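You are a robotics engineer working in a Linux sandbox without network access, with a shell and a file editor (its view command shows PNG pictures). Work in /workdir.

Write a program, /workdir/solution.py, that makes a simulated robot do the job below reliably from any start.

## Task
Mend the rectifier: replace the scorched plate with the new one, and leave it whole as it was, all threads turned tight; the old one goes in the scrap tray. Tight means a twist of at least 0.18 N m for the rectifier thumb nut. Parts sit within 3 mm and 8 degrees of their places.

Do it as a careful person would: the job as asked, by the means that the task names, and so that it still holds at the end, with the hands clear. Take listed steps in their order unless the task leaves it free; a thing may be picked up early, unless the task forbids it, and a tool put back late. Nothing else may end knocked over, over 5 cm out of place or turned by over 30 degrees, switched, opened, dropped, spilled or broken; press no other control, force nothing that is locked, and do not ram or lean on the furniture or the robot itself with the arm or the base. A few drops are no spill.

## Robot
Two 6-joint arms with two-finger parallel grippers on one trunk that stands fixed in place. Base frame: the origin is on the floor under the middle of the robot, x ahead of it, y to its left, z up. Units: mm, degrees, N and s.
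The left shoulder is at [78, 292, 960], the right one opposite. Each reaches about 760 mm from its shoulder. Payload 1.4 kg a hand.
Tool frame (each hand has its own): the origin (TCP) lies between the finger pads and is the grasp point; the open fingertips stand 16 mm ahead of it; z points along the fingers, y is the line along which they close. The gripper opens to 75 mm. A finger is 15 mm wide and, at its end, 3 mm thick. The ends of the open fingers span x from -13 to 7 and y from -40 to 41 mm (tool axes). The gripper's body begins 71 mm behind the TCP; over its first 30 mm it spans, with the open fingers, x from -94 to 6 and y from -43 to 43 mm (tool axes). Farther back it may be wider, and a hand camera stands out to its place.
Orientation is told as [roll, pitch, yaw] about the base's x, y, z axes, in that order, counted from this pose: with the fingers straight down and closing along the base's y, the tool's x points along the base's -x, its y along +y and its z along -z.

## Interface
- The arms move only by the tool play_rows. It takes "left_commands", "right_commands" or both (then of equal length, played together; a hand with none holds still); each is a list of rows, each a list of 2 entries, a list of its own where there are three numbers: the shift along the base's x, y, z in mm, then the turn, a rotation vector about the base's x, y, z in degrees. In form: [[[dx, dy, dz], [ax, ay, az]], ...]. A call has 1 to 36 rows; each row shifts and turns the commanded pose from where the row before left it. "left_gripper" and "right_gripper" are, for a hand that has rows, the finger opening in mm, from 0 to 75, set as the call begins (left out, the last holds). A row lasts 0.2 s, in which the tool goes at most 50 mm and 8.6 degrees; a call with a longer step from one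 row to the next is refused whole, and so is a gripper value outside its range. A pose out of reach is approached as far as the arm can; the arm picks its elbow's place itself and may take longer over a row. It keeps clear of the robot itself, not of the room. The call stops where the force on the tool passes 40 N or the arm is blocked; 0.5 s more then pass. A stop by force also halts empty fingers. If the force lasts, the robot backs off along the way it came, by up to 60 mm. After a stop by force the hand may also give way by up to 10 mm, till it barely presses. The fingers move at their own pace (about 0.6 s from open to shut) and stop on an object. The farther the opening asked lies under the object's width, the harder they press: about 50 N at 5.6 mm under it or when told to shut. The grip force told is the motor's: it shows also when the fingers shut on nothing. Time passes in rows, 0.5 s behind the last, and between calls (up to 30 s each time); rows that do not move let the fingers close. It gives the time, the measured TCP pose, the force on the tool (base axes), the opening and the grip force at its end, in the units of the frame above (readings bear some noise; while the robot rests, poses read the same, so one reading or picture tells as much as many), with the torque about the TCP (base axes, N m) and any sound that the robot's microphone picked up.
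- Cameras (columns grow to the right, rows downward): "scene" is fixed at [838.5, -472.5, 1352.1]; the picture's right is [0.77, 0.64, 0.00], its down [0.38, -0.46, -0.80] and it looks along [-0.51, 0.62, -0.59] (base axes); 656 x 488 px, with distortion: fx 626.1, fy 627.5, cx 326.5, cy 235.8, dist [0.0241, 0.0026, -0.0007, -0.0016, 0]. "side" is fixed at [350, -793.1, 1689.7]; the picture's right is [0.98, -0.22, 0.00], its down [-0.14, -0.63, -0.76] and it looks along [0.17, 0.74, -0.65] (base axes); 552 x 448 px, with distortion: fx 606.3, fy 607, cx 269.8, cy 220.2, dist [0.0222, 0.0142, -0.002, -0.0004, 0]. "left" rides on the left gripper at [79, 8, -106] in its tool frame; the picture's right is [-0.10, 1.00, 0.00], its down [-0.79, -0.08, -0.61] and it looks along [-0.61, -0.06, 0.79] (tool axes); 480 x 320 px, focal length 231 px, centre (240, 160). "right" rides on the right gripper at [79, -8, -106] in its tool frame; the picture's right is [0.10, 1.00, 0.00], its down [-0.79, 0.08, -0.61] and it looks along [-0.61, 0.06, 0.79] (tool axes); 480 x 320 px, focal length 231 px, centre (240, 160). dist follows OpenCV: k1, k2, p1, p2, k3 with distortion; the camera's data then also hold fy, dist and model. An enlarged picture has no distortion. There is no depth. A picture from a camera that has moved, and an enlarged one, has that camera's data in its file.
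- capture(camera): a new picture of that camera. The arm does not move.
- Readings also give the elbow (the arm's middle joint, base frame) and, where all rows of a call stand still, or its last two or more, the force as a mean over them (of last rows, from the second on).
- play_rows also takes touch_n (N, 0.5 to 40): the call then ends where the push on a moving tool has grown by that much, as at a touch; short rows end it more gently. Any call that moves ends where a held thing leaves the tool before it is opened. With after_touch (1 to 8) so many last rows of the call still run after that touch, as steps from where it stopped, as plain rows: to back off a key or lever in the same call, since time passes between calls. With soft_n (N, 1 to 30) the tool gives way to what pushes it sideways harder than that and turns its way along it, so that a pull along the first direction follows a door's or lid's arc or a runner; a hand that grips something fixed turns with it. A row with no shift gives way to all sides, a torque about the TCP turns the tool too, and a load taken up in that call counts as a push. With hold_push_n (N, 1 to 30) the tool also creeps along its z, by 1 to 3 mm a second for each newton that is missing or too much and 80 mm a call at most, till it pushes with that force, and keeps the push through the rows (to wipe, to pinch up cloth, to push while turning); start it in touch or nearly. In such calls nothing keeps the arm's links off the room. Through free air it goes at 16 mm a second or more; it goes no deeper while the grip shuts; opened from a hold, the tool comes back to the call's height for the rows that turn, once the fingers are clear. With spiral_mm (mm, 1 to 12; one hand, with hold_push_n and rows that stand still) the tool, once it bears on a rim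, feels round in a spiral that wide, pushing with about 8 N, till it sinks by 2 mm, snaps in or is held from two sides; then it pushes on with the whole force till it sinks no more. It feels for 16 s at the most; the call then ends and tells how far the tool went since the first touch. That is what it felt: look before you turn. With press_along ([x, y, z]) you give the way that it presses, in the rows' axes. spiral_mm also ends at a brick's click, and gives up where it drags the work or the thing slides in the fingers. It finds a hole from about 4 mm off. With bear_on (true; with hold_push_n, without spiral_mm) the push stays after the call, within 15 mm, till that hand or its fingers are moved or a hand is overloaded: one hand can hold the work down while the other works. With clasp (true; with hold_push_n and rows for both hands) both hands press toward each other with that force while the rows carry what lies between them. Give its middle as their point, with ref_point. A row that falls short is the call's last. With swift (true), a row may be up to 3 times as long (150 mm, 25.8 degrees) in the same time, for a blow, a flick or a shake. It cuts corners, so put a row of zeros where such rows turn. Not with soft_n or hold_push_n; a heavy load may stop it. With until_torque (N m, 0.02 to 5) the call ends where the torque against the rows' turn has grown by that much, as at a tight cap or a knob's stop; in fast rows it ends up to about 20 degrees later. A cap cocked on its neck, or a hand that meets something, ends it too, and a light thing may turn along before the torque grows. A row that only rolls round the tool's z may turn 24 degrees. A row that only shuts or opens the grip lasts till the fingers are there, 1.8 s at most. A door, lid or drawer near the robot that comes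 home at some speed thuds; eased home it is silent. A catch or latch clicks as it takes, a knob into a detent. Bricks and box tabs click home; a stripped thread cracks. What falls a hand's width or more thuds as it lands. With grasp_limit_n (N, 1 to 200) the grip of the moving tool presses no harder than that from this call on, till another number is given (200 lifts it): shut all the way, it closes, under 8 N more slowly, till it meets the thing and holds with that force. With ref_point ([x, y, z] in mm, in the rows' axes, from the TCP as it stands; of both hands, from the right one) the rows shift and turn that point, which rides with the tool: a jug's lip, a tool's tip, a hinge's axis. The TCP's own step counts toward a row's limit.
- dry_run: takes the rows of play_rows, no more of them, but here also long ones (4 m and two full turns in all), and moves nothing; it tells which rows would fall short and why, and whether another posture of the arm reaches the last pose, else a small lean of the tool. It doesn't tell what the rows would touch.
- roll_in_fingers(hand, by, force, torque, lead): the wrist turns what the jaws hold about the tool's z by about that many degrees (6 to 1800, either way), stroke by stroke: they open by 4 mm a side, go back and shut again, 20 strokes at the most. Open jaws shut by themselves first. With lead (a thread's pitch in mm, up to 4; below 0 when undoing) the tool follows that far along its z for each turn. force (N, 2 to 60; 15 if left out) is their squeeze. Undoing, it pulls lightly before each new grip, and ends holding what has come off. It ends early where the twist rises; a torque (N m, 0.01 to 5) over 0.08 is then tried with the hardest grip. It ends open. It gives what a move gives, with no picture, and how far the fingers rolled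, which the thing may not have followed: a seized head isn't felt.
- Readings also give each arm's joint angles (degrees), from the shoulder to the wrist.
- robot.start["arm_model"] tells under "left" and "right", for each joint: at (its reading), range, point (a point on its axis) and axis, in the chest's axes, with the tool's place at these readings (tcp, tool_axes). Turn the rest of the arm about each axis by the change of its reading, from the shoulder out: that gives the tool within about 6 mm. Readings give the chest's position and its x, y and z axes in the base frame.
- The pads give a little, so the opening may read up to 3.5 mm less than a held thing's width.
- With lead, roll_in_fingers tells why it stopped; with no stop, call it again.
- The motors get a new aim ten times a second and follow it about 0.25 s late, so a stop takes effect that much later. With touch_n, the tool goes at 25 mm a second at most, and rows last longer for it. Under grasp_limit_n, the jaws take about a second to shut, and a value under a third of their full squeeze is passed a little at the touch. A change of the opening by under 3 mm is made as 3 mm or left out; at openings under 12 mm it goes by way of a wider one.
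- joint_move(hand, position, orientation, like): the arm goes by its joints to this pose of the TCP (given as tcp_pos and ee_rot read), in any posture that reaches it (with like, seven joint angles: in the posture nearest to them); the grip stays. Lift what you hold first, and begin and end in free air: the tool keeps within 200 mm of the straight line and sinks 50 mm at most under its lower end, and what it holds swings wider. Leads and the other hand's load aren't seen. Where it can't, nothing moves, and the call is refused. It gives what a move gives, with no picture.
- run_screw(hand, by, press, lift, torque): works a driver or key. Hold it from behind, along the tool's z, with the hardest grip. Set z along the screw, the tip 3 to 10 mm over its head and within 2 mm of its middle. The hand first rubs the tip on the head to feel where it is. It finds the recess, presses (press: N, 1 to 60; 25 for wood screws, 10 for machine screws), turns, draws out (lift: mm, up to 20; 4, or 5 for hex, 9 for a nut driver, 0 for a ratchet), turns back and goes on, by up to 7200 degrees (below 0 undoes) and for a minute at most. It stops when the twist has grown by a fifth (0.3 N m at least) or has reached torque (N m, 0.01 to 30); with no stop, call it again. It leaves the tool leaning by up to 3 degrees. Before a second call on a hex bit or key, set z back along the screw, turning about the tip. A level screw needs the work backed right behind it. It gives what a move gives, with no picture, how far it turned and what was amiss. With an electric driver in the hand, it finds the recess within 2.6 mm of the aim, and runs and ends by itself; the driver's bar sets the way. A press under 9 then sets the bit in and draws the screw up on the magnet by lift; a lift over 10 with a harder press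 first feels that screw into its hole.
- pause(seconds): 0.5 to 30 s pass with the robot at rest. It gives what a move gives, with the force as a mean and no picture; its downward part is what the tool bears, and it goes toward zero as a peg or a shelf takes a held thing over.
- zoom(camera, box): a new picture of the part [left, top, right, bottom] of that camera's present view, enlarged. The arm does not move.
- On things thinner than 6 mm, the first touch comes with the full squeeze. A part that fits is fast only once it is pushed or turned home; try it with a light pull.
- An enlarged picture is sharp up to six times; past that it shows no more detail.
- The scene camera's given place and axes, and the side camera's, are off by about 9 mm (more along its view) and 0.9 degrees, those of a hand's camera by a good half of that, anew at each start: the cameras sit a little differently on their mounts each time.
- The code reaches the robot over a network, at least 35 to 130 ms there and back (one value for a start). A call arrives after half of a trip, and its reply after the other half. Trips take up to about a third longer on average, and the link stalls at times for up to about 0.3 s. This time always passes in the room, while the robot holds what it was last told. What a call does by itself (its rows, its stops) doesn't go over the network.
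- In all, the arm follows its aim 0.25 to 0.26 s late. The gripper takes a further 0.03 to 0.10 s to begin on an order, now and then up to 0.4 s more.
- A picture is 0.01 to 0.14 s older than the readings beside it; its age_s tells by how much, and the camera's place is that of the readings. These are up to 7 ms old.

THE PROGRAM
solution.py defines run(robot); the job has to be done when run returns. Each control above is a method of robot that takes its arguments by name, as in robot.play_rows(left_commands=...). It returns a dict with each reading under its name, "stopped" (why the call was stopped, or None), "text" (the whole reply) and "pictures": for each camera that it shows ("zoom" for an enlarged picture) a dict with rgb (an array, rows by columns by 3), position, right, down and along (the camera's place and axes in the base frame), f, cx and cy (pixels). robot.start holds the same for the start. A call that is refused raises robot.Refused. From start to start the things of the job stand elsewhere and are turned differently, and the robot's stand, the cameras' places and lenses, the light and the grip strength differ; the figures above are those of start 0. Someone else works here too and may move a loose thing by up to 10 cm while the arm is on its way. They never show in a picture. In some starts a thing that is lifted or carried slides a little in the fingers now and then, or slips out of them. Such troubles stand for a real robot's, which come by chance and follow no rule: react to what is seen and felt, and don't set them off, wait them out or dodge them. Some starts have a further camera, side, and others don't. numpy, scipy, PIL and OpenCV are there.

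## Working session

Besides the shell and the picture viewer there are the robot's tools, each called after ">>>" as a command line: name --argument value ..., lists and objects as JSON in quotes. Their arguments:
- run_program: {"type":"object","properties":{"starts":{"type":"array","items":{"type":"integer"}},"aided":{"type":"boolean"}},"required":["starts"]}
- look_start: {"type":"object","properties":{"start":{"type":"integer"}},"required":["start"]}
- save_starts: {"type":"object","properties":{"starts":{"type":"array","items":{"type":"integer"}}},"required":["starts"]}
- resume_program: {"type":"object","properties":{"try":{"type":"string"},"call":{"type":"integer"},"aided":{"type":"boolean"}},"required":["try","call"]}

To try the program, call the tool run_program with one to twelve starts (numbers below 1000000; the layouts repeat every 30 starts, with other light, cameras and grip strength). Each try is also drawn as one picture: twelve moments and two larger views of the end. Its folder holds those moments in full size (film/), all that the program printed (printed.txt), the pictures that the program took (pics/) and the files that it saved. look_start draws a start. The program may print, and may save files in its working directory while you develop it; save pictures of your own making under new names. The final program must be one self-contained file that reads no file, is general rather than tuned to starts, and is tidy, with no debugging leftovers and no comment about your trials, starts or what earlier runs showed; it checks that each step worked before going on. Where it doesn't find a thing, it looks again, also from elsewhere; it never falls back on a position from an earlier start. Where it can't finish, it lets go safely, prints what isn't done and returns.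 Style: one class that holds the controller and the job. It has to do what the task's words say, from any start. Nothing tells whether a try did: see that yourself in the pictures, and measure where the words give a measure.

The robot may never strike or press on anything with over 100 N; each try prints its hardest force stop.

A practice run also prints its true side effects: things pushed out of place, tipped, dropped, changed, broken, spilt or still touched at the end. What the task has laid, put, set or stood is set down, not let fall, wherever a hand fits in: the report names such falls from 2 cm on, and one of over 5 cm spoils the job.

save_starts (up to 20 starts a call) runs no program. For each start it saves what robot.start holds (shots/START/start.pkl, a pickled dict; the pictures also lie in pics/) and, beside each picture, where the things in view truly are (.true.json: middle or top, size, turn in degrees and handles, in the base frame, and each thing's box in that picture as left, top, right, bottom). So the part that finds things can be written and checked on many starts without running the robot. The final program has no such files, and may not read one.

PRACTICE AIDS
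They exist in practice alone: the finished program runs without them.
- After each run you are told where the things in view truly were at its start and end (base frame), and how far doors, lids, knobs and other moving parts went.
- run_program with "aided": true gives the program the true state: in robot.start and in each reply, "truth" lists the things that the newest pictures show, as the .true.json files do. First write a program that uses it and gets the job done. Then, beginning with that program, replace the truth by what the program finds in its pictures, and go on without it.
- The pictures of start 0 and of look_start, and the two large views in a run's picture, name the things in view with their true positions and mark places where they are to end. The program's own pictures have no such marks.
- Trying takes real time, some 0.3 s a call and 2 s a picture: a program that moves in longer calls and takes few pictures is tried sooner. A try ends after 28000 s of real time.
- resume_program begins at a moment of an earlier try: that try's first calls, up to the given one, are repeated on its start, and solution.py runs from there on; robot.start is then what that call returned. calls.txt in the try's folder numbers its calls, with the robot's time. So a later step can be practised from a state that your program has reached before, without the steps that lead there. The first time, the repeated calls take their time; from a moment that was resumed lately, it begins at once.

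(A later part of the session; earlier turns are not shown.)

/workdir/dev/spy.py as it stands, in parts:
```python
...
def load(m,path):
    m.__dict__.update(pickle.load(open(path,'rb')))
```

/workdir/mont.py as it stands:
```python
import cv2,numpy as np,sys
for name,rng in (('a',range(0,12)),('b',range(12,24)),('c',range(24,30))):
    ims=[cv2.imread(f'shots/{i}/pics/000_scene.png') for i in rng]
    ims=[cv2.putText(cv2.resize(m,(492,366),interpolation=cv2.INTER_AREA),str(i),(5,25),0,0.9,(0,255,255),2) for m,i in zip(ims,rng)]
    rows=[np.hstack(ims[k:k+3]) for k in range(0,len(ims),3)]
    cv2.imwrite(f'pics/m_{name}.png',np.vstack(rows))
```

```bash
cd /workdir && ls dev runs && cat dev/core.py
```

```text
dev:
an1.py
an2.py
an3.py
an4.py
an5.py
an6.py
base.py
calib.pkl
core.py
exp2.py
exp3.py
exp4.py
kin.py
lay.py
mont.py
off.py
spy.py
t1.py
tips.py
top.py
vis.py
x1.py
x2.py
x3.py
x4.py
x5.py

runs:
003_start3
003_start9
004_start3
005_start1
005_start3
006_start1
006_start3
007_start0
007_start10
007_start3
008_start12
008_start15
008_start16
008_start3
009_start0
009_start12
009_start3
009_start9
010_start12
010_start3
011_start12
011_start3
012_start12
012_start3
013_start12
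014_start12
015_start12
016_start12
017_start12
018_start12
019_start3
"""Replace the scorched plate of the rectifier stack with the left arm and its hand camera."""
from types import SimpleNamespace

import cv2
import numpy as np
from scipy.spatial.transform import Rotation

JOINTS = [0, 1, 3, 4, 5, 6]
FRICTION = np.array([0.35, 1.2, 0.8, 0.7, 0.8, 0.7])
RUN_UP = np.array([0.4, -0.7, 1.2, -0.7, 0.9, 0.8])
LEAN = 20.0
DOWN = np.diag([-1.0, 1.0, -1.0])
MOUNT, OFFSET, SAG, TOOL, STUD = slice(0, 6), slice(6, 12), slice(12, 18), slice(18, 21), slice(21, 24)


class Trouble(Exception):
    pass


def rot(v):
    return cv2.Rodrigues(np.array(v, float))[0]


def rotvec(R):
    return Rotation.from_matrix(R).as_rotvec()


def frame(R=None, p=(0, 0, 0)):
    T = np.eye(4)
    T[:3, 3] = p
    if R is not None:
        T[:3, :3] = R
    return T


def inv(T):
    return frame(T[:3, :3].T, -T[:3, :3].T @ T[:3, 3])


def apply(T, points):
    return np.asarray(points, float) @ T[:3, :3].T + T[:3, 3]


def nudge(x):
    return frame(rot(x[3:]), x[:3])


def twist(T):
    return np.r_[T[:3, 3], rotvec(T[:3, :3])]


def shift(x=0.0, y=0.0, z=0.0):
    return frame(p=(x, y, z))


def level(p, yaw):
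    return frame(rot([0, 0, np.radians(yaw)]), p)


def heading(T):
    return np.degrees(np.arctan2(T[1, 0] - T[0, 1], T[0, 0] + T[1, 1]))


def wrap(angle, period=360.0):
    return (angle + period / 2) % period - period / 2


def between(A, B, t):
    R = rot(t * rotvec(B[:3, :3] @ A[:3, :3].T)) @ A[:3, :3]
    return frame(R, A[:3, 3] + t * (B[:3, 3] - A[:3, 3]))


def eased(n):
    """n fractions that rise to 1, gently at both ends."""
    speed = np.minimum(np.minimum(np.arange(1, n + 1), np.arange(n, 0, -1)), 3.0)
    return np.cumsum(speed) / speed.sum()


def read_tool(reply):
    R = Rotation.from_euler('xyz', reply['left_ee_rot'], degrees=True).as_matrix()
    return frame(R @ DOWN, reply['left_tcp_pos'])


def told_pose(picture):
    axes = np.array([picture['right'], picture['down'], picture['along']]).T
    return frame(Rotation.from_matrix(axes).as_matrix(), picture['position'])


TIP = frame((rot([0, -np.radians(LEAN), 0]) @ DOWN).T, (5.7, 0, 15))


def make_view(picture, pose):
    return SimpleNamespace(rgb=picture['rgb'].astype(np.float32), f=picture['f'], pose=pose,
                           centre=np.array([picture['cx'], picture['cy']]) - 0.5)


def project(view, points):
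    return view.centre + view.f * points[..., :2] / np.maximum(points[..., 2:], 1.0)


def in_picture(view, uv, margin=2):
    size = np.array(view.rgb.shape[1::-1])
    return np.all((uv > margin) & (uv < size - 1 - margin), axis=-1)


def sample(image, uv):
    return cv2.remap(image, uv.astype(np.float32), None, cv2.INTER_LINEAR, borderMode=cv2.BORDER_REPLICATE)


def hidden(points, eye, solids):
    out = np.zeros(len(points), bool)
    ray = eye - points
    for (x, y), half, low, high in solids:
        for z in np.linspace(low, high, 2 + int((high - low) / 1.5)):
            t = (z - points[:, 2]) / ray[:, 2]
            d = points[:, :2] + t[:, None] * ray[:, :2] - (x, y)
            inside = np.hypot(*d.T) < half if np.isscalar(half) else np.all(abs(d) < half, axis=1)
            out |= inside & (t > 2e-3)
    return out


def plate_edges(eye, z=4.0):
    rows = []
    for n in np.array([[1., 0, 0], [0, 1, 0], [-1, 0, 0], [0, -1, 0]]):
        t = np.array([-n[1], n[0], 0])
        near = eye @ n > 25
        for r, span, sign, height, weight in ((25, 22, 1, z - 1 if near else z + 1, 0.1 if near else 1),
                                              (20, 17, -1, z + 1, 1)):
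            rows += [np.r_[n * r + u * t + [0, 0, height], t, sign * n, weight] for u in np.arange(-span, span + 0.1)]
    return np.array(rows)


def edge_pixels(view, X, edges):
    uv = project(view, apply(X, edges[:, :3]))
    t = project(view, apply(X, edges[:, :3] + 0.1 * edges[:, 3:6])) - uv
    n = np.c_[t[:, 1], -t[:, 0]] / (np.linalg.norm(t, axis=1)[:, None] + 1e-9)
    out = project(view, apply(X, edges[:, :3] + 0.1 * edges[:, 6:9])) - uv
    return uv, n * np.sign(np.sum(n * out, axis=1))[:, None]


def fit_blue(view, X, model, prior=(20, 20, 20, .1, .1, .1), coarse=0):
    blue = cv2.GaussianBlur(view.rgb[..., 2] - view.rgb[..., 0], (0, 0), 0.8)
    X0 = X
    if coarse:
        edges = model(inv(X)[:3, 3])
        uv, n = edge_pixels(view, X, edges[::3])
        soft = cv2.GaussianBlur(blue, (0, 0), 1.5)
        grid = np.arange(-coarse, coarse + 1, 2.0)
        shifts = np.stack(np.meshgrid(grid, grid), -1).reshape(-1, 1, 2)
        middle = apply(X, edges[:, :3].mean(0))
        u0 = project(view, middle)
        best = (-np.inf,)
        for scale in (.92, .96, 1, 1.04, 1.08):
            w = u0 + (uv - u0) * scale + shifts
            score = (np.clip(sample(soft, w - 2 * n) - sample(soft, w + 2 * n), -30, 30) * in_picture(view, w)).sum(1)
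            best = max(best, (score.max(), scale, score.argmax()))
        _, scale, k = best
        X = shift(*(np.r_[(u0 + shifts[k, 0] - view.centre) / view.f, 1] * middle[2] / scale - middle)) @ X
    belief = np.diag(1 / np.array(prior) ** 2.)
    for reach in (7, 6, 4, 3, 2, 2):
        edges = model(inv(X)[:3, 3])
        uv, n = edge_pixels(view, X, edges)
        seen = in_picture(view, uv, 4)
        if seen.sum() < 20:
            return X, belief, 0.0
        P, weight, uv, n = edges[seen, :3], edges[seen, 9], uv[seen], n[seen]
        steps = np.arange(-reach - 1.5, reach + 1.6, 0.5)
        profile = sample(blue, uv[:, None] + steps[:, None] * n[:, None])
        slope = profile[:, :-4] - profile[:, 4:]
        k, i = slope[:, 1:-1].argmax(1) + 1, np.arange(len(P))
        a, b, c = slope[i, k - 1], slope[i, k], slope[i, k + 1]
        good = (b > 12) & (b >= a) & (b >= c)
        found = uv + (steps[k + 2] + 0.25 * (a - c) / np.minimum(a - 2 * b + c, -1e-6) + 0.3)[:, None] * n
        for _ in range(4):
            C = apply(X, P)
            r = np.sum((found - project(view, C)) * n, axis=1)
            g = np.c_[n, -np.sum(n * C[:, :2], axis=1) / C[:, 2]] * (view.f / C[:, 2:]) @ X[:3, :3]
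            J = np.hstack([g, np.cross(P, g)])
            w = weight * good / (1 + (r / (reach / 5)) ** 2) ** 2 / 0.8 ** 2
            H = J.T @ (w[:, None] * J) + belief
            X = X @ nudge(np.linalg.solve(H, J.T @ (w * r) - belief @ twist(inv(X0) @ X)))
    return X, H, np.sum(weight * good * (abs(r) < 1.2)) / weight.sum()


def finger_apex(view, guess, px):
    grey = cv2.GaussianBlur(view.rgb.mean(2), (0, 0), 0.7)
    u, v = np.meshgrid(np.arange(-14, 14, 0.07), np.arange(-14, 10, 0.07))
    uv = guess + px * np.stack([u, v], -1)
    patch = sample(grey, uv)
    dark = patch < (np.percentile(patch, 1) + np.median(patch[:len(patch) // 3])) / 2
    _, labels, stats, _ = cv2.connectedComponentsWithStats(dark.astype(np.uint8))
    if len(stats) < 2:
        return guess
    finger = uv[labels == 1 + stats[1:, cv2.CC_STAT_AREA].argmax()]
    top = finger[:, 1].min()
    return np.array([finger[finger[:, 1] < top + 1.5 * px, 0].mean(), top])


class Mender:
    def __init__(self, robot):
        self.robot = robot
        start = robot.start
        model = start['arm_model']['left']
        chest = np.array(start['chest position'])
        self.home = np.array(model['at'])[JOINTS]
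        self.limits = np.array(model['range'])[JOINTS] + [2.0, -2.0]
        self.limits[2, 0] = 25.0
        self.pivots = np.array(model['point'])[JOINTS] + chest
        self.axes = np.array(model['axis'])[JOINTS]
        self.axes /= np.linalg.norm(self.axes, axis=1)[:, None]
        self.home_tool = frame(Rotation.from_matrix(np.array(model['tool_axes']).T).as_matrix(), model['tcp'] + chest)
        self.mount = inv(read_tool(start)) @ told_pose(start['pictures']['left'])
        self.focal = start['pictures']['left']['f']
        self.x = np.zeros(24)
        self.x[SAG] = [0, 0.5, 0.3, 2.3, 2.3, 0]
        self.cov = np.diag(np.r_[5, 5, 12, [0.012] * 3, [1.5] * 6, 0.01, [1] * 4, 0.5, [1.5] * 3, [50] * 3] ** 2)
        self.fix = np.eye(4)
        self.take(start)
        self.command = self.home.copy()
        self.aim = self.home.copy()
        self.yaw = 0.0
        self.landmarks = []
        self.solids = []

    # ---- kinematics

    def forward(self, q):
        T, axes, pivots = np.eye(4), [], []
        for axis, pivot, angle in zip(self.axes, self.pivots, np.radians(q - self.home)):
            axes.append(T[:3, :3] @ axis)
            pivots.append(apply(T, pivot))
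            R = rot(axis * angle)
            T = T @ frame(R, pivot - R @ pivot)
        T = T @ self.home_tool
        return T, np.radians(np.hstack([np.cross(axes, T[:3, 3] - pivots), axes]).T)

    def tool(self, q, x):
        T, J = self.forward(q)
        levers = np.degrees(J[2] + np.cross(J[3:].T, T[:3, :3] @ [-44, 0, -110])[:, 2]) / 400
        return self.forward(q + x[OFFSET] - x[SAG] * levers)[0] @ shift(*x[TOOL])

    def camera(self, q, x):
        return self.tool(q, x) @ self.mount @ nudge(x[MOUNT])

    def tip(self):
        return self.fix @ self.tool(self.q, self.x) @ TIP

    def eye(self):
        return self.fix @ self.camera(self.q, self.x)

    def solve(self, F, q=None):
        """Joint readings that put the fingertips at F, and by how much they miss it."""
        goal = inv(self.fix) @ F @ inv(TIP)
        q = self.aim if q is None else q
        weight = np.array([1, 1, 1, 200, 200, 200.])
        for _ in range(30):
            T = self.tool(q, self.x)
            error = weight * np.r_[goal[:3, 3] - T[:3, 3], rotvec(goal[:3, :3] @ T[:3, :3].T)]
            J = weight[:, None] * self.forward(q)[1]
            step = np.linalg.solve(J.T @ J + 1e-3 * np.eye(6), J.T @ error)
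            q, before = np.clip(q + step / max(1, abs(step).max() / 15), *self.limits.T), q
            if abs(q - before).max() < 0.02:
                break
        return q, np.linalg.norm(error)

    def reachable(self, *frames):
        return all(self.solve(F)[1] < 1 for F in frames)

    # ---- motion

    def take(self, reply):
        self.reply = reply
        self.gap = reply['left_finger_gap']
        q = np.array(reply['left_joint angles'])[JOINTS]
        (T, J), read = self.forward(q), read_tool(reply)
        weight = 1 / np.array([.15, .15, .15, .001, .001, .001])
        error = weight * np.r_[read[:3, 3] - T[:3, 3], rotvec(read[:3, :3] @ T[:3, :3].T)]
        J = weight[:, None] * J
        self.q = q + np.linalg.solve(J.T @ J + np.eye(6) / 0.04 ** 2, J.T @ error)

    def play(self, commands, **options):
        rows, ends = [], []
        for q in commands:
            before = ends[-1] if ends else self.command
            A, B = self.forward(before)[0], self.forward(q)[0]
            turn = np.degrees(np.linalg.norm(rotvec(B[:3, :3] @ A[:3, :3].T)))
            n = 1 + int(max(np.linalg.norm(B[:3, 3] - A[:3, 3]) / 45, turn / (25 if options.get('swift') else 8.4)))
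            for k in range(1, n + 1):
                ends.append(before + (q - before) * k / n)
                B = self.forward(ends[-1])[0]
                rows.append([list(B[:3, 3] - A[:3, 3]), list(np.degrees(rotvec(B[:3, :3] @ A[:3, :3].T)))])
                A = B
        for k in range(0, len(rows), 36):
            self.take(self.robot.play_rows(left_commands=rows[k:k + 36], **options))
            self.command = ends[k:k + 36][-1]
            if self.reply['stopped']:
                raise Trouble(self.reply['stopped'])

    def follow(self, frames, wait=0, **options):
        path = [self.aim]
        for F in frames:
            path.append(self.solve(F, path[-1])[0])
        path[0] = self.q
        leads = FRICTION * np.clip(np.diff(path, axis=0) / 0.06, -1, 1)
        commands = [self.command] * wait + list(path[1:] + leads)
        self.aim = path[-1]
        self.play(commands + [commands[-1], self.aim], **options)

    def glide(self, F, pace=30.0, **options):
        if not self.reachable(F):
            raise Trouble('a pose is out of reach')
        A = self.tip()
        d = twist(inv(A) @ F)
        n = 2 + int(max(np.linalg.norm(d[:3]) / pace, np.degrees(np.linalg.norm(d[3:])) / 6))
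        self.follow([between(A, F, t) for t in eased(n)], **options)

    def settle(self, F, tolerance=1.3, tries=4):
        """Run every joint up to its aim from the same side, and learn how far the command is off."""
        lead = FRICTION * np.sign(RUN_UP)
        for _ in range(tries):
            self.aim = aim = self.solve(F)[0]
            ramp = [aim - lead + RUN_UP * t for t in (0.65, 0.3, 0, 0)]
            self.play([aim + RUN_UP + lead] * 3 + ramp + [aim])
            self.command = self.command + 0.75 * (self.q - aim)
            if self.miss(F) < tolerance:
                break

    def miss(self, F):
        return np.linalg.norm(self.tip()[:3, 3] - F[:3, 3])

    def fingers(self, gap, **options):
        self.play([self.command], left_gripper=gap, **options)

    def clear_right_arm(self):
        start = self.robot.start
        pivot = np.add(start['arm_model']['right']['point'][0], start['chest position'])
        arm = np.array(start['right_tcp_pos']) - pivot
        turns = eased(18) * (-50 - np.degrees(np.arctan2(arm[1], arm[0])))
        places = [rot([0, 0, np.radians(a)]) @ arm for a in np.r_[0, turns]]
        rows = [[list(d), [0, 0, a]] for d, a in zip(np.diff(places, axis=0), np.diff(turns, prepend=0))]
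        self.take(self.robot.play_rows(right_commands=rows))

    # ---- seeing

    def picture(self, point, half):
        """An enlarged picture that shows about half mm all round the point."""
        p = apply(inv(self.eye()), point)
        h = int(np.clip(half * self.focal / max(p[2], 1), 26, 160)) // 2 * 2
        size = np.array([1.5 * h, h])
        middle = np.clip([240, 160] + self.focal * p[:2] / max(p[2], 1), size, [480, 320] - size).round()
        reply = self.robot.zoom(camera='left', box=[int(u) for u in np.r_[middle - size, middle + size]])
        return make_view(reply['pictures']['zoom'], self.eye())

    def learn(self, residual, noise):
        """Kalman update from a function of the state that should be zero."""
        x = self.x
        for _ in range(2):
            r = residual(x)
            J = np.array([(residual(x + 1e-4 * e) - r) / 1e-4 for e in np.eye(len(x))]).T
            gain = self.cov @ J.T @ np.linalg.inv(J @ self.cov @ J.T + noise)
            x = self.x - gain @ (r + J @ (self.x - x))
        self.x = x
        self.cov = self.cov - gain @ J @ self.cov

    def calibrate_fingers(self):
        middles = []
        for gap in (60, 30):
            self.fingers(gap)
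            view = self.picture(self.tip()[:3, 3], gap / 3 + 16)
            half = self.gap / 2 + 1.63
            tips = apply(inv(view.pose) @ self.tip(), [[0, -half, 0], [0, half, 0]])
            rays = [np.r_[(finger_apex(view, project(view, p), view.f / p[2]) - view.centre) / view.f, 1] for p in tips]
            depths = np.linalg.lstsq(np.c_[-rays[0], rays[1]], tips[1] - tips[0], rcond=None)[0]
            middles.append((depths[0] * rays[0] + depths[1] * rays[1]) / 2)
        if np.linalg.norm(middles[0] - middles[1]) > 2.5:
            return False
        seen = 0.75 * middles[0] + 0.25 * middles[1]
        self.learn(lambda x: apply(self.mount @ nudge(x[MOUNT]), seen) - TIP[:3, 3], 0.05 ** 2 * np.eye(3))
        return True

    def stud(self, z=0.0, yaw=None):
        return level(self.x[STUD] + [0, 0, z], self.yaw if yaw is None else yaw)

    def sight_stack(self, foot, yaw, solids, search=6.0):
        """Fit the plate whose foot is that high on the stud; returns its yaw, or None."""
        def model(eye):
            edges = plate_edges(eye)
            return edges[~hidden(edges[:, :3] + [0, 0, foot], eye + [0, 0, foot], solids)]

        self.fix = np.eye(4)
        view = self.picture(self.stud(foot + 12)[:3, 3], 36 + search)
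        guess = inv(view.pose) @ self.stud(foot, yaw)
        X, H, share = fit_blue(view, guess, model, coarse=int(search * view.f / guess[2, 3]))
        self.share = share
        if share < 0.55:
            return None
        yaw = heading(view.pose @ X)

        def residual(x):
            return twist(inv(X) @ inv(self.camera(self.q, x)) @ level(x[STUD] + [0, 0, foot], yaw))

        local = np.diag([0.9, 0.9, 0.9, 0.005, 0.005, 1.0]) ** 2
        noise = np.linalg.inv(H) + local
        self.innovation = residual(self.x)
        self.learn(residual, noise)
        error = local @ np.linalg.solve(noise, residual(self.x))
        self.fix = self.stud(foot, yaw) @ shift(*error[:3]) @ inv(self.stud(foot, yaw))
        return heading(self.eye() @ X)
```

```bash
cd /workdir && cat dev/spy.py dev/x3.py dev/x5.py dev/off.py dev/mont.py; tail -5 runs/019_start3/calls.txt
```

```text
import pickle
np.set_printoptions(precision=1, suppress=True, linewidth=200)
UPPER=[((0,0),11.5,92,104),((0,0),12.5,104,112),((0,0),14.5,112,120),((0,0),13.5,120,137),((0,-20),(4,12),98,102),((0,-32),(6,7),96,104)]
class Spy:
    def __init__(s,robot): s.r=robot; s.start=robot.start; s.log=[]; s.n=0; s.truth=robot.start.get('truth'); s.Refused=robot.Refused; s.m=None; s.tag=''
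    def __getattr__(s,name):
        def call(**k):
            r=getattr(s.r,name)(**k); s.n+=1
            if r.get('truth'): s.truth=r['truth']
            if r.get('pictures'): s.log.append(dict(n=s.n,tag=s.tag,pic=list(r['pictures'].values())[0],eye=s.m.eye(),tip=s.m.tip(),stud=s.m.stud(),gap=s.m.gap,truth=r.get('truth')))
            return r
        return call
    def true(s,name): 
        t=[t for t in s.truth if t['name']==name]
        return t[0] if t else None
def save(m,name):
    pickle.dump(dict({k:v for k,v in m.__dict__.items() if k!='robot'},calls=m.robot.n),open(f'{name}.pkl','wb')); print('checkpoint',name,'call',m.robot.n,'t',m.reply['clock'])
def run(robot):
    spy=Spy(robot)
    if globals().get('RESUME'):
        m=Mender.__new__(Mender); m.robot=spy; spy.m=m; load(m,RESUME); spy.n=m.__dict__.pop('calls',0)
    else: m=Mender(spy); spy.m=m
    try: job(m,spy)
    finally: pickle.dump(spy.log,open('log.pkl','wb')); print('\n'*900)
def prepare(m,spy):
    m.clear_right_arm()
    c=spy.true('scorched plate')['centre']; m.x[STUD]=[c[0]+8,c[1]-8,745]; m.yaw=-45.
    d=m.x[STUD]-m.pivots[0]; radial=np.degrees(np.arctan2(d[1],d[0])); m.radial=radial
    def look(yaw,back,up,search):
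        m.glide(m.stud(up,yaw)@shift(-back)); y=m.sight_stack(88,m.yaw,UPPER,search)
        print('look',round(yaw),up,'share %.2f'%m.share,y and round(y,1),m.innovation[:3],np.degrees(m.innovation[3:]),'stud',m.x[STUD])
        if y: m.yaw=y
    look(m.yaw,50,200,30); look(radial+40,25,175,15); look(radial-45,25,175,10); look(m.yaw,20,170,8)
    m.glide(m.stud(170)@shift(-120,-110)); m.glide(m.stud(35)@shift(-120,-110)); print('fingers',m.calibrate_fingers(),m.x[MOUNT][:3],np.degrees(m.x[MOUNT][3:]))
    m.glide(m.stud(170)@shift(-120,-110),left_gripper=50)
    look(m.yaw,10,150,8); look(radial+45,5,145,6); look(radial-45,5,145,6)
    print('off',m.x[OFFSET],'sag',m.x[SAG],'tool',m.x[TOOL])
    save(m,'ready')
def say(m,tag,F):
    r=m.reply; e=twist(inv(F)@m.tip())
    print(' ',tag,e[:3],np.degrees(e[3:]),'gap',m.gap,r['left_gripper_force'],'F',r['left_contact_force'],'T',r['left_wrist_torque'][2],[l for l in r['text'].split('\n') if 'sound' in l or 'hear' in l])
def load(m,path):
    m.__dict__.update(pickle.load(open(path,'rb')))
def job(m,spy):
    prepare(m,spy)
    grip=lambda z,yaw: m.stud(z,yaw)@shift(-4)
    ok=[a for a in np.arange(-70,71,5)+m.radial if m.solve(grip(135,a))[1]<1 and m.solve(grip(135,a))[0][2]>36]
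    lo,hi=ok[0],ok[-1]; print('arc',lo-m.radial,hi-m.radial)
    z=126.
    m.glide(grip(140,lo),left_gripper=46); m.settle(grip(z,lo))
    def arc(a,b,z0,z1,**k):
        n=int(abs(b-a)/15)+2
        m.follow([grip(z0+(z1-z0)*t,a+(b-a)*t) for t in eased(n)],swift=True,**k)
    for k in range(80):
        if k%3==0:
            spy.tag='nut'; m.sight_stack(88,m.yaw,UPPER,4); t=spy.true('rectifier thumb nut')
            print(k,m.reply['clock'],'share %.2f'%m.share,m.innovation[:3],t and (t['centre'],t['yaw'],t['tilt']),round(z-126,1),[(n[:3],spy.true(n) and spy.true(n)['yaw']) for n in ('pressure ring','red lug')])
        say(m,'open',grip(z,lo))
        if m.miss(grip(z,lo))>3: m.settle(grip(z,lo),2); say(m,'settled',grip(z,lo))
        m.fingers(0); z0=m.tip()[2,3]
        arc(lo,hi,z,z+(hi-lo)/360); z+=(hi-lo)/360; say(m,'turned',grip(z,hi))
        if z>129:
            z0=m.tip()[2,3]; m.glide(grip(z+9,hi),pace=4); rise=m.tip()[2,3]-z0; say(m,'pulled %.1f'%rise,grip(z,hi))
            if rise>5: break
            m.glide(grip(z,hi),pace=6)
        m.fingers(46); arc(hi,lo,z,z)
    print('free after',k,z)
    m.glide(grip(155,hi),pace=6); m.glide(grip(155,m.yaw)); spy.tag='held nut'; m.sight_stack(88,m.yaw,UPPER,4); print(spy.true('rectifier thumb nut'))
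    save(m,'nutoff')
RESUME='/workdir/runs/012_start3/nutoff.pkl'
PARTS={'nut':(120,26,0),'ring':(112,28,0),'insulator':(104,24,0),'lug':(96,49,-13.5),'plate':(88,50,0),'spacer':(80,16,0),'scorched':(72,50,0)}
SOL={'ring':[((0,0),14.5,112,120)],'insulator':[((0,0),12.5,104,112)],'lug':[((0,0),11.5,96,104),((0,-20),(4,12),98,102),((0,-32),(6,7),96,104)],'plate':[((0,0),11.5,88,96),((0,0),(26,26),91,93)],'spacer':[((0,0),8.5,80,88)],'scorched':[((0,0),11.5,72,80),((0,0),(26,26),75,77)]}
TRUE={'nut':'rectifier thumb nut','ring':'pressure ring','insulator':'stack insulator','lug':'red lug','scorched':'scorched plate','new':'new plate'}
def sight(m,spy,on):
    foot=88 if 'plate' in on else 56
    sol=[((0,0),3.5,foot,137),((0,0),11.5,foot+4,foot+8)]+[s for n in on for s in SOL[n] if s[3]>foot+6]+([] if foot==88 else [((0,0),8.5,64,72)])
    y=m.sight_stack(foot,m.yaw,sol,3); print('  sight',foot,'%.2f'%m.share,y and round(y,1),m.innovation[:3],np.degrees(m.innovation[3:5])); return y
def grip(X,name): return X@shift(-4,PARTS[name][2],2.5)
def snap(m,spy,tag,X,half=30):
    spy.tag=tag; m.picture(apply(X,[0,0,6]),half); spy.log[-1]['X']=X; spy.tag=''
def put(m,spy,name,X):
    H=inv(m.held); m.glide(m.stud(150)@H if 0 else level(np.r_[X[:2,3],m.stud(150)[2,3]],heading(X))@H); m.fix=np.eye(4)
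    m.glide(shift(z=15)@X@H); snap(m,spy,'held '+name,m.tip()@m.held)
    m.glide(shift(z=-2)@X@H,pace=5); say(m,'down',X@H); X=m.tip()@m.held; X=level(np.r_[X[:2,3],m.x[STUD][2]],heading(X))
    m.fingers(min(75,PARTS[name][1]+22)); m.glide(grip(X,name)@shift(z=22),pace=10); snap(m,spy,'table '+name,X,36)
    t=spy.true(TRUE.get(name,'')); print('  put',name,X[:3,3],t and (t['centre'],t['yaw'],t['tilt']))
    m.glide(grip(X,name)@shift(-20,0,150)); snap(m,spy,'far '+name,X,110); m.places[name]=X
def job(m,spy):
    m.places={}
    spy.start=pickle.load(open('/workdir/shots/3/start.pkl','rb')); m.clear_right_arm()
    slots={'nut':(40,-150),'ring':(0,-150),'insulator':(-40,-150),'spacer':(-75,-155),'lug':(-112,-135),'plate':(-110,-72)}
    m.held=shift(4,0,-6); snap(m,spy,'stud nut',m.tip()@m.held)
    put(m,spy,'nut',m.stud()@shift(*slots['nut']))
    on=['ring','insulator','lug','plate','spacer','scorched']
    for name in list(on):
        foot,w,off=PARTS[name]; print(name,m.reply['clock'])
        X=m.stud(foot-.7); m.glide(grip(m.stud(150),name),left_gripper=min(75,w+22)); m.glide(grip(m.stud(foot+18),name),pace=15)
        spy.tag='before '+name; sight(m,spy,on); X=m.stud(foot-(.4 if foot<88 else 0))
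        m.glide(grip(X,name),pace=8); say(m,'glided',grip(X,name))
        if m.miss(grip(X,name))>1.3: m.settle(grip(X,name)); say(m,'settled',grip(X,name))
        m.fingers(0); say(m,'shut',grip(X,name)); m.held=inv(m.tip())@X; on.remove(name)
        m.glide(m.stud(146)@inv(m.held),pace=6); say(m,'lifted',m.stud(146)@inv(m.held))
        snap(m,spy,'stud '+name,m.tip()@m.held,45); spy.tag='after '+name; sight(m,spy,on)
        if name=='scorched': break
        put(m,spy,name,m.stud()@shift(*slots[name]))
    t=spy.true('scrap'); X=level(np.r_[t['top'][:2],m.x[STUD][2]+4],m.yaw)
    print(X[:3,3],m.solve(X@inv(m.held)))
    save(m,'stripped')
import sys,glob,json,pickle; sys.path.insert(0,'/workdir/dev')
from core import *
np.set_printoptions(precision=1,suppress=True,linewidth=200)
def truth(i): return {t['name']:t for f in glob.glob(f'/workdir/shots/{i}/pics/*.true.json') for t in json.load(open(f))['things']}
def make(i):
    s=pickle.load(open(f'/workdir/shots/{i}/start.pkl','rb')); m=Mender(SimpleNamespace(start=s)); c=truth(i)['scorched plate']['centre']; m.x[STUD]=[c[0],c[1],740]; m.yaw=-45.
    d=m.x[STUD]-m.pivots[0]; m.radial=np.degrees(np.arctan2(d[1],d[0])); return m
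import cv2,numpy as np,sys
# usage: mont.py out cols width files...
out,cols,w=sys.argv[1],int(sys.argv[2]),int(sys.argv[3]); fs=sys.argv[4:]
ims=[]
for f in fs:
    m=cv2.imread(f); h=int(w*0.7); s=min(w/m.shape[1],h/m.shape[0])
    m=cv2.resize(m,None,fx=s,fy=s,interpolation=cv2.INTER_CUBIC if s>1 else cv2.INTER_AREA)
    c=np.zeros((h,w,3),np.uint8); c[:m.shape[0],:m.shape[1]]=m[:h,:w]
    cv2.putText(c,f.split('/')[-1][:-4],(3,14),0,0.45,(0,255,255),1); ims.append(c)
while len(ims)%cols: ims.append(np.zeros_like(ims[0]))
cv2.imwrite(out,np.vstack([np.hstack(ims[k:k+cols]) for k in range(0,len(ims),cols)]))
222 369.1 s play_rows
223 371.0 s play_rows
224 374.8 s play_rows
225 374.9 s zoom
226 374.9 s zoom
```

```bash
cd /workdir && ls runs/019_start3 runs/019_start3/pics | head -80; python3 -c "
import pickle
L=pickle.load(open('runs/019_start3/log.pkl','rb'))
for l in L: print(l['n'],l['tag'],l['pic']['rgb'].shape,round(l['pic']['f']))
"; nproc; free -g
```

```text
runs/019_start3:
calls.txt
film
film.png
log.pkl
pics
printed.txt
solution.py
stripped.pkl

runs/019_start3/pics:
144_zoom.json
144_zoom.png
146_zoom.json
146_zoom.png
149_zoom.json
149_zoom.png
154_zoom.json
154_zoom.png
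156_zoom.json
156_zoom.png
159_zoom.json
159_zoom.png
166_zoom.json
166_zoom.png
167_zoom.json
167_zoom.png
170_zoom.json
170_zoom.png
175_zoom.json
175_zoom.png
177_zoom.json
177_zoom.png
180_zoom.json
180_zoom.png
187_zoom.json
187_zoom.png
188_zoom.json
188_zoom.png
191_zoom.json
191_zoom.png
195_zoom.json
195_zoom.png
198_zoom.json
198_zoom.png
201_zoom.json
201_zoom.png
205_zoom.json
205_zoom.png
206_zoom.json
206_zoom.png
210_zoom.json
210_zoom.png
214_zoom.json
214_zoom.png
216_zoom.json
216_zoom.png
219_zoom.json
219_zoom.png
226_zoom.json
226_zoom.png
227_zoom.json
227_zoom.png
230_zoom.json
230_zoom.png
235_zoom.json
235_zoom.png
237_zoom.json
237_zoom.png
240_zoom.json
240_zoom.png
245_zoom.json
245_zoom.png
246_zoom.json
246_zoom.png
250_zoom.json
250_zoom.png
254_zoom.json
254_zoom.png
256_zoom.json
2 stud nut (320, 480, 3) 804
5 held nut (320, 480, 3) 804
9 table nut (320, 480, 3) 712
11 far nut (320, 480, 3) 356
14 before ring (320, 480, 3) 712
20 stud ring (320, 480, 3) 529
21 after ring (320, 480, 3) 712
24 held ring (320, 480, 3) 804
28 table ring (320, 480, 3) 712
30 far ring (320, 480, 3) 356
33 before insulator (320, 480, 3) 685
39 stud insulator (320, 480, 3) 544
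40 after insulator (320, 480, 3) 740
43 held insulator (320, 480, 3) 804
47 table insulator (320, 480, 3) 712
49 far insulator (320, 480, 3) 356
52 before lug (320, 480, 3) 661
56 stud lug (320, 480, 3) 529
57 after lug (320, 480, 3) 740
60 held lug (320, 480, 3) 804
64 table lug (320, 480, 3) 712
66 far lug (320, 480, 3) 356
69 before plate (320, 480, 3) 638
75 stud plate (320, 480, 3) 529
76 after plate (320, 480, 3) 804
79 held plate (320, 480, 3) 804
83 table plate (320, 480, 3) 740
85 far plate (320, 480, 3) 356
88 before spacer (320, 480, 3) 712
93 stud spacer (320, 480, 3) 529
94 after spacer (320, 480, 3) 804
97 held spacer (320, 480, 3) 804
101 table spacer (320, 480, 3) 712
103 far spacer (320, 480, 3) 363
106 before scorched (320, 480, 3) 685
110 stud scorched (320, 480, 3) 529
111 after scorched (320, 480, 3) 804
2
               total        used        free      shared  buff/cache   available
Mem:               3           0           3           0           0           3
Swap:              0           0           0
```

View /workdir/start0/pics/000_scene.png

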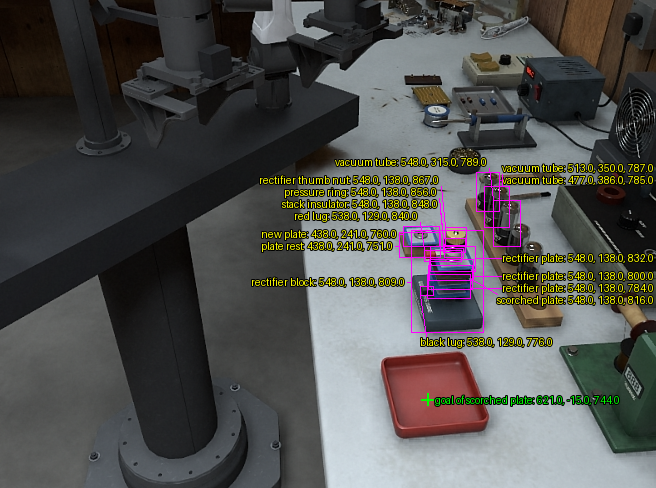

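```bash
cd /workdir && mkdir -p tmp && cat > dev/lm.py <<'E'
import pickle,sys,cv2,numpy as np
# usage: lm.py log out cols width tagprefix...
L=pickle.load(open(sys.argv[1],'rb')); out,cols,w=sys.argv[2],int(sys.argv[3]),int(sys.argv[4])
ims=[]
for i,l in enumerate(L):
    if any(l['tag'].startswith(p) or p==str(i) for p in sys.argv[5:]):
        m=l['pic']['rgb'][...,::-1]; h=w*2//3; s=min(w/m.shape[1],h/m.shape[0]); m=cv2.resize(m,None,fx=s,fy=s,interpolation=cv2.INTER_CUBIC if s>1 else cv2.INTER_AREA)
        c=np.zeros((h,w,3),np.uint8); c[:m.shape[0],:m.shape[1]]=m[:h,:w]; cv2.putText(c,f"{i} {l['tag']}",(3,14),0,0.45,(0,255,255),1); ims.append(c)
while len(ims)%cols: ims.append(np.zeros_like(ims[0]))
cv2.imwrite(out,np.vstack([np.hstack(ims[k:k+cols]) for k in range(0,len(ims),cols)]))
E
python3 dev/lm.py runs/019_start3/log.pkl tmp/a.png 3 480 stud; python3 dev/lm.py runs/019_start3/log.pkl tmp/b.png 3 480 table held; python3 dev/lm.py runs/019_start3/log.pkl tmp/c.png 3 480 far; python3 dev/lm.py runs/019_start3/log.pkl tmp/d.png 3 480 after
```

```text
(no output)
```

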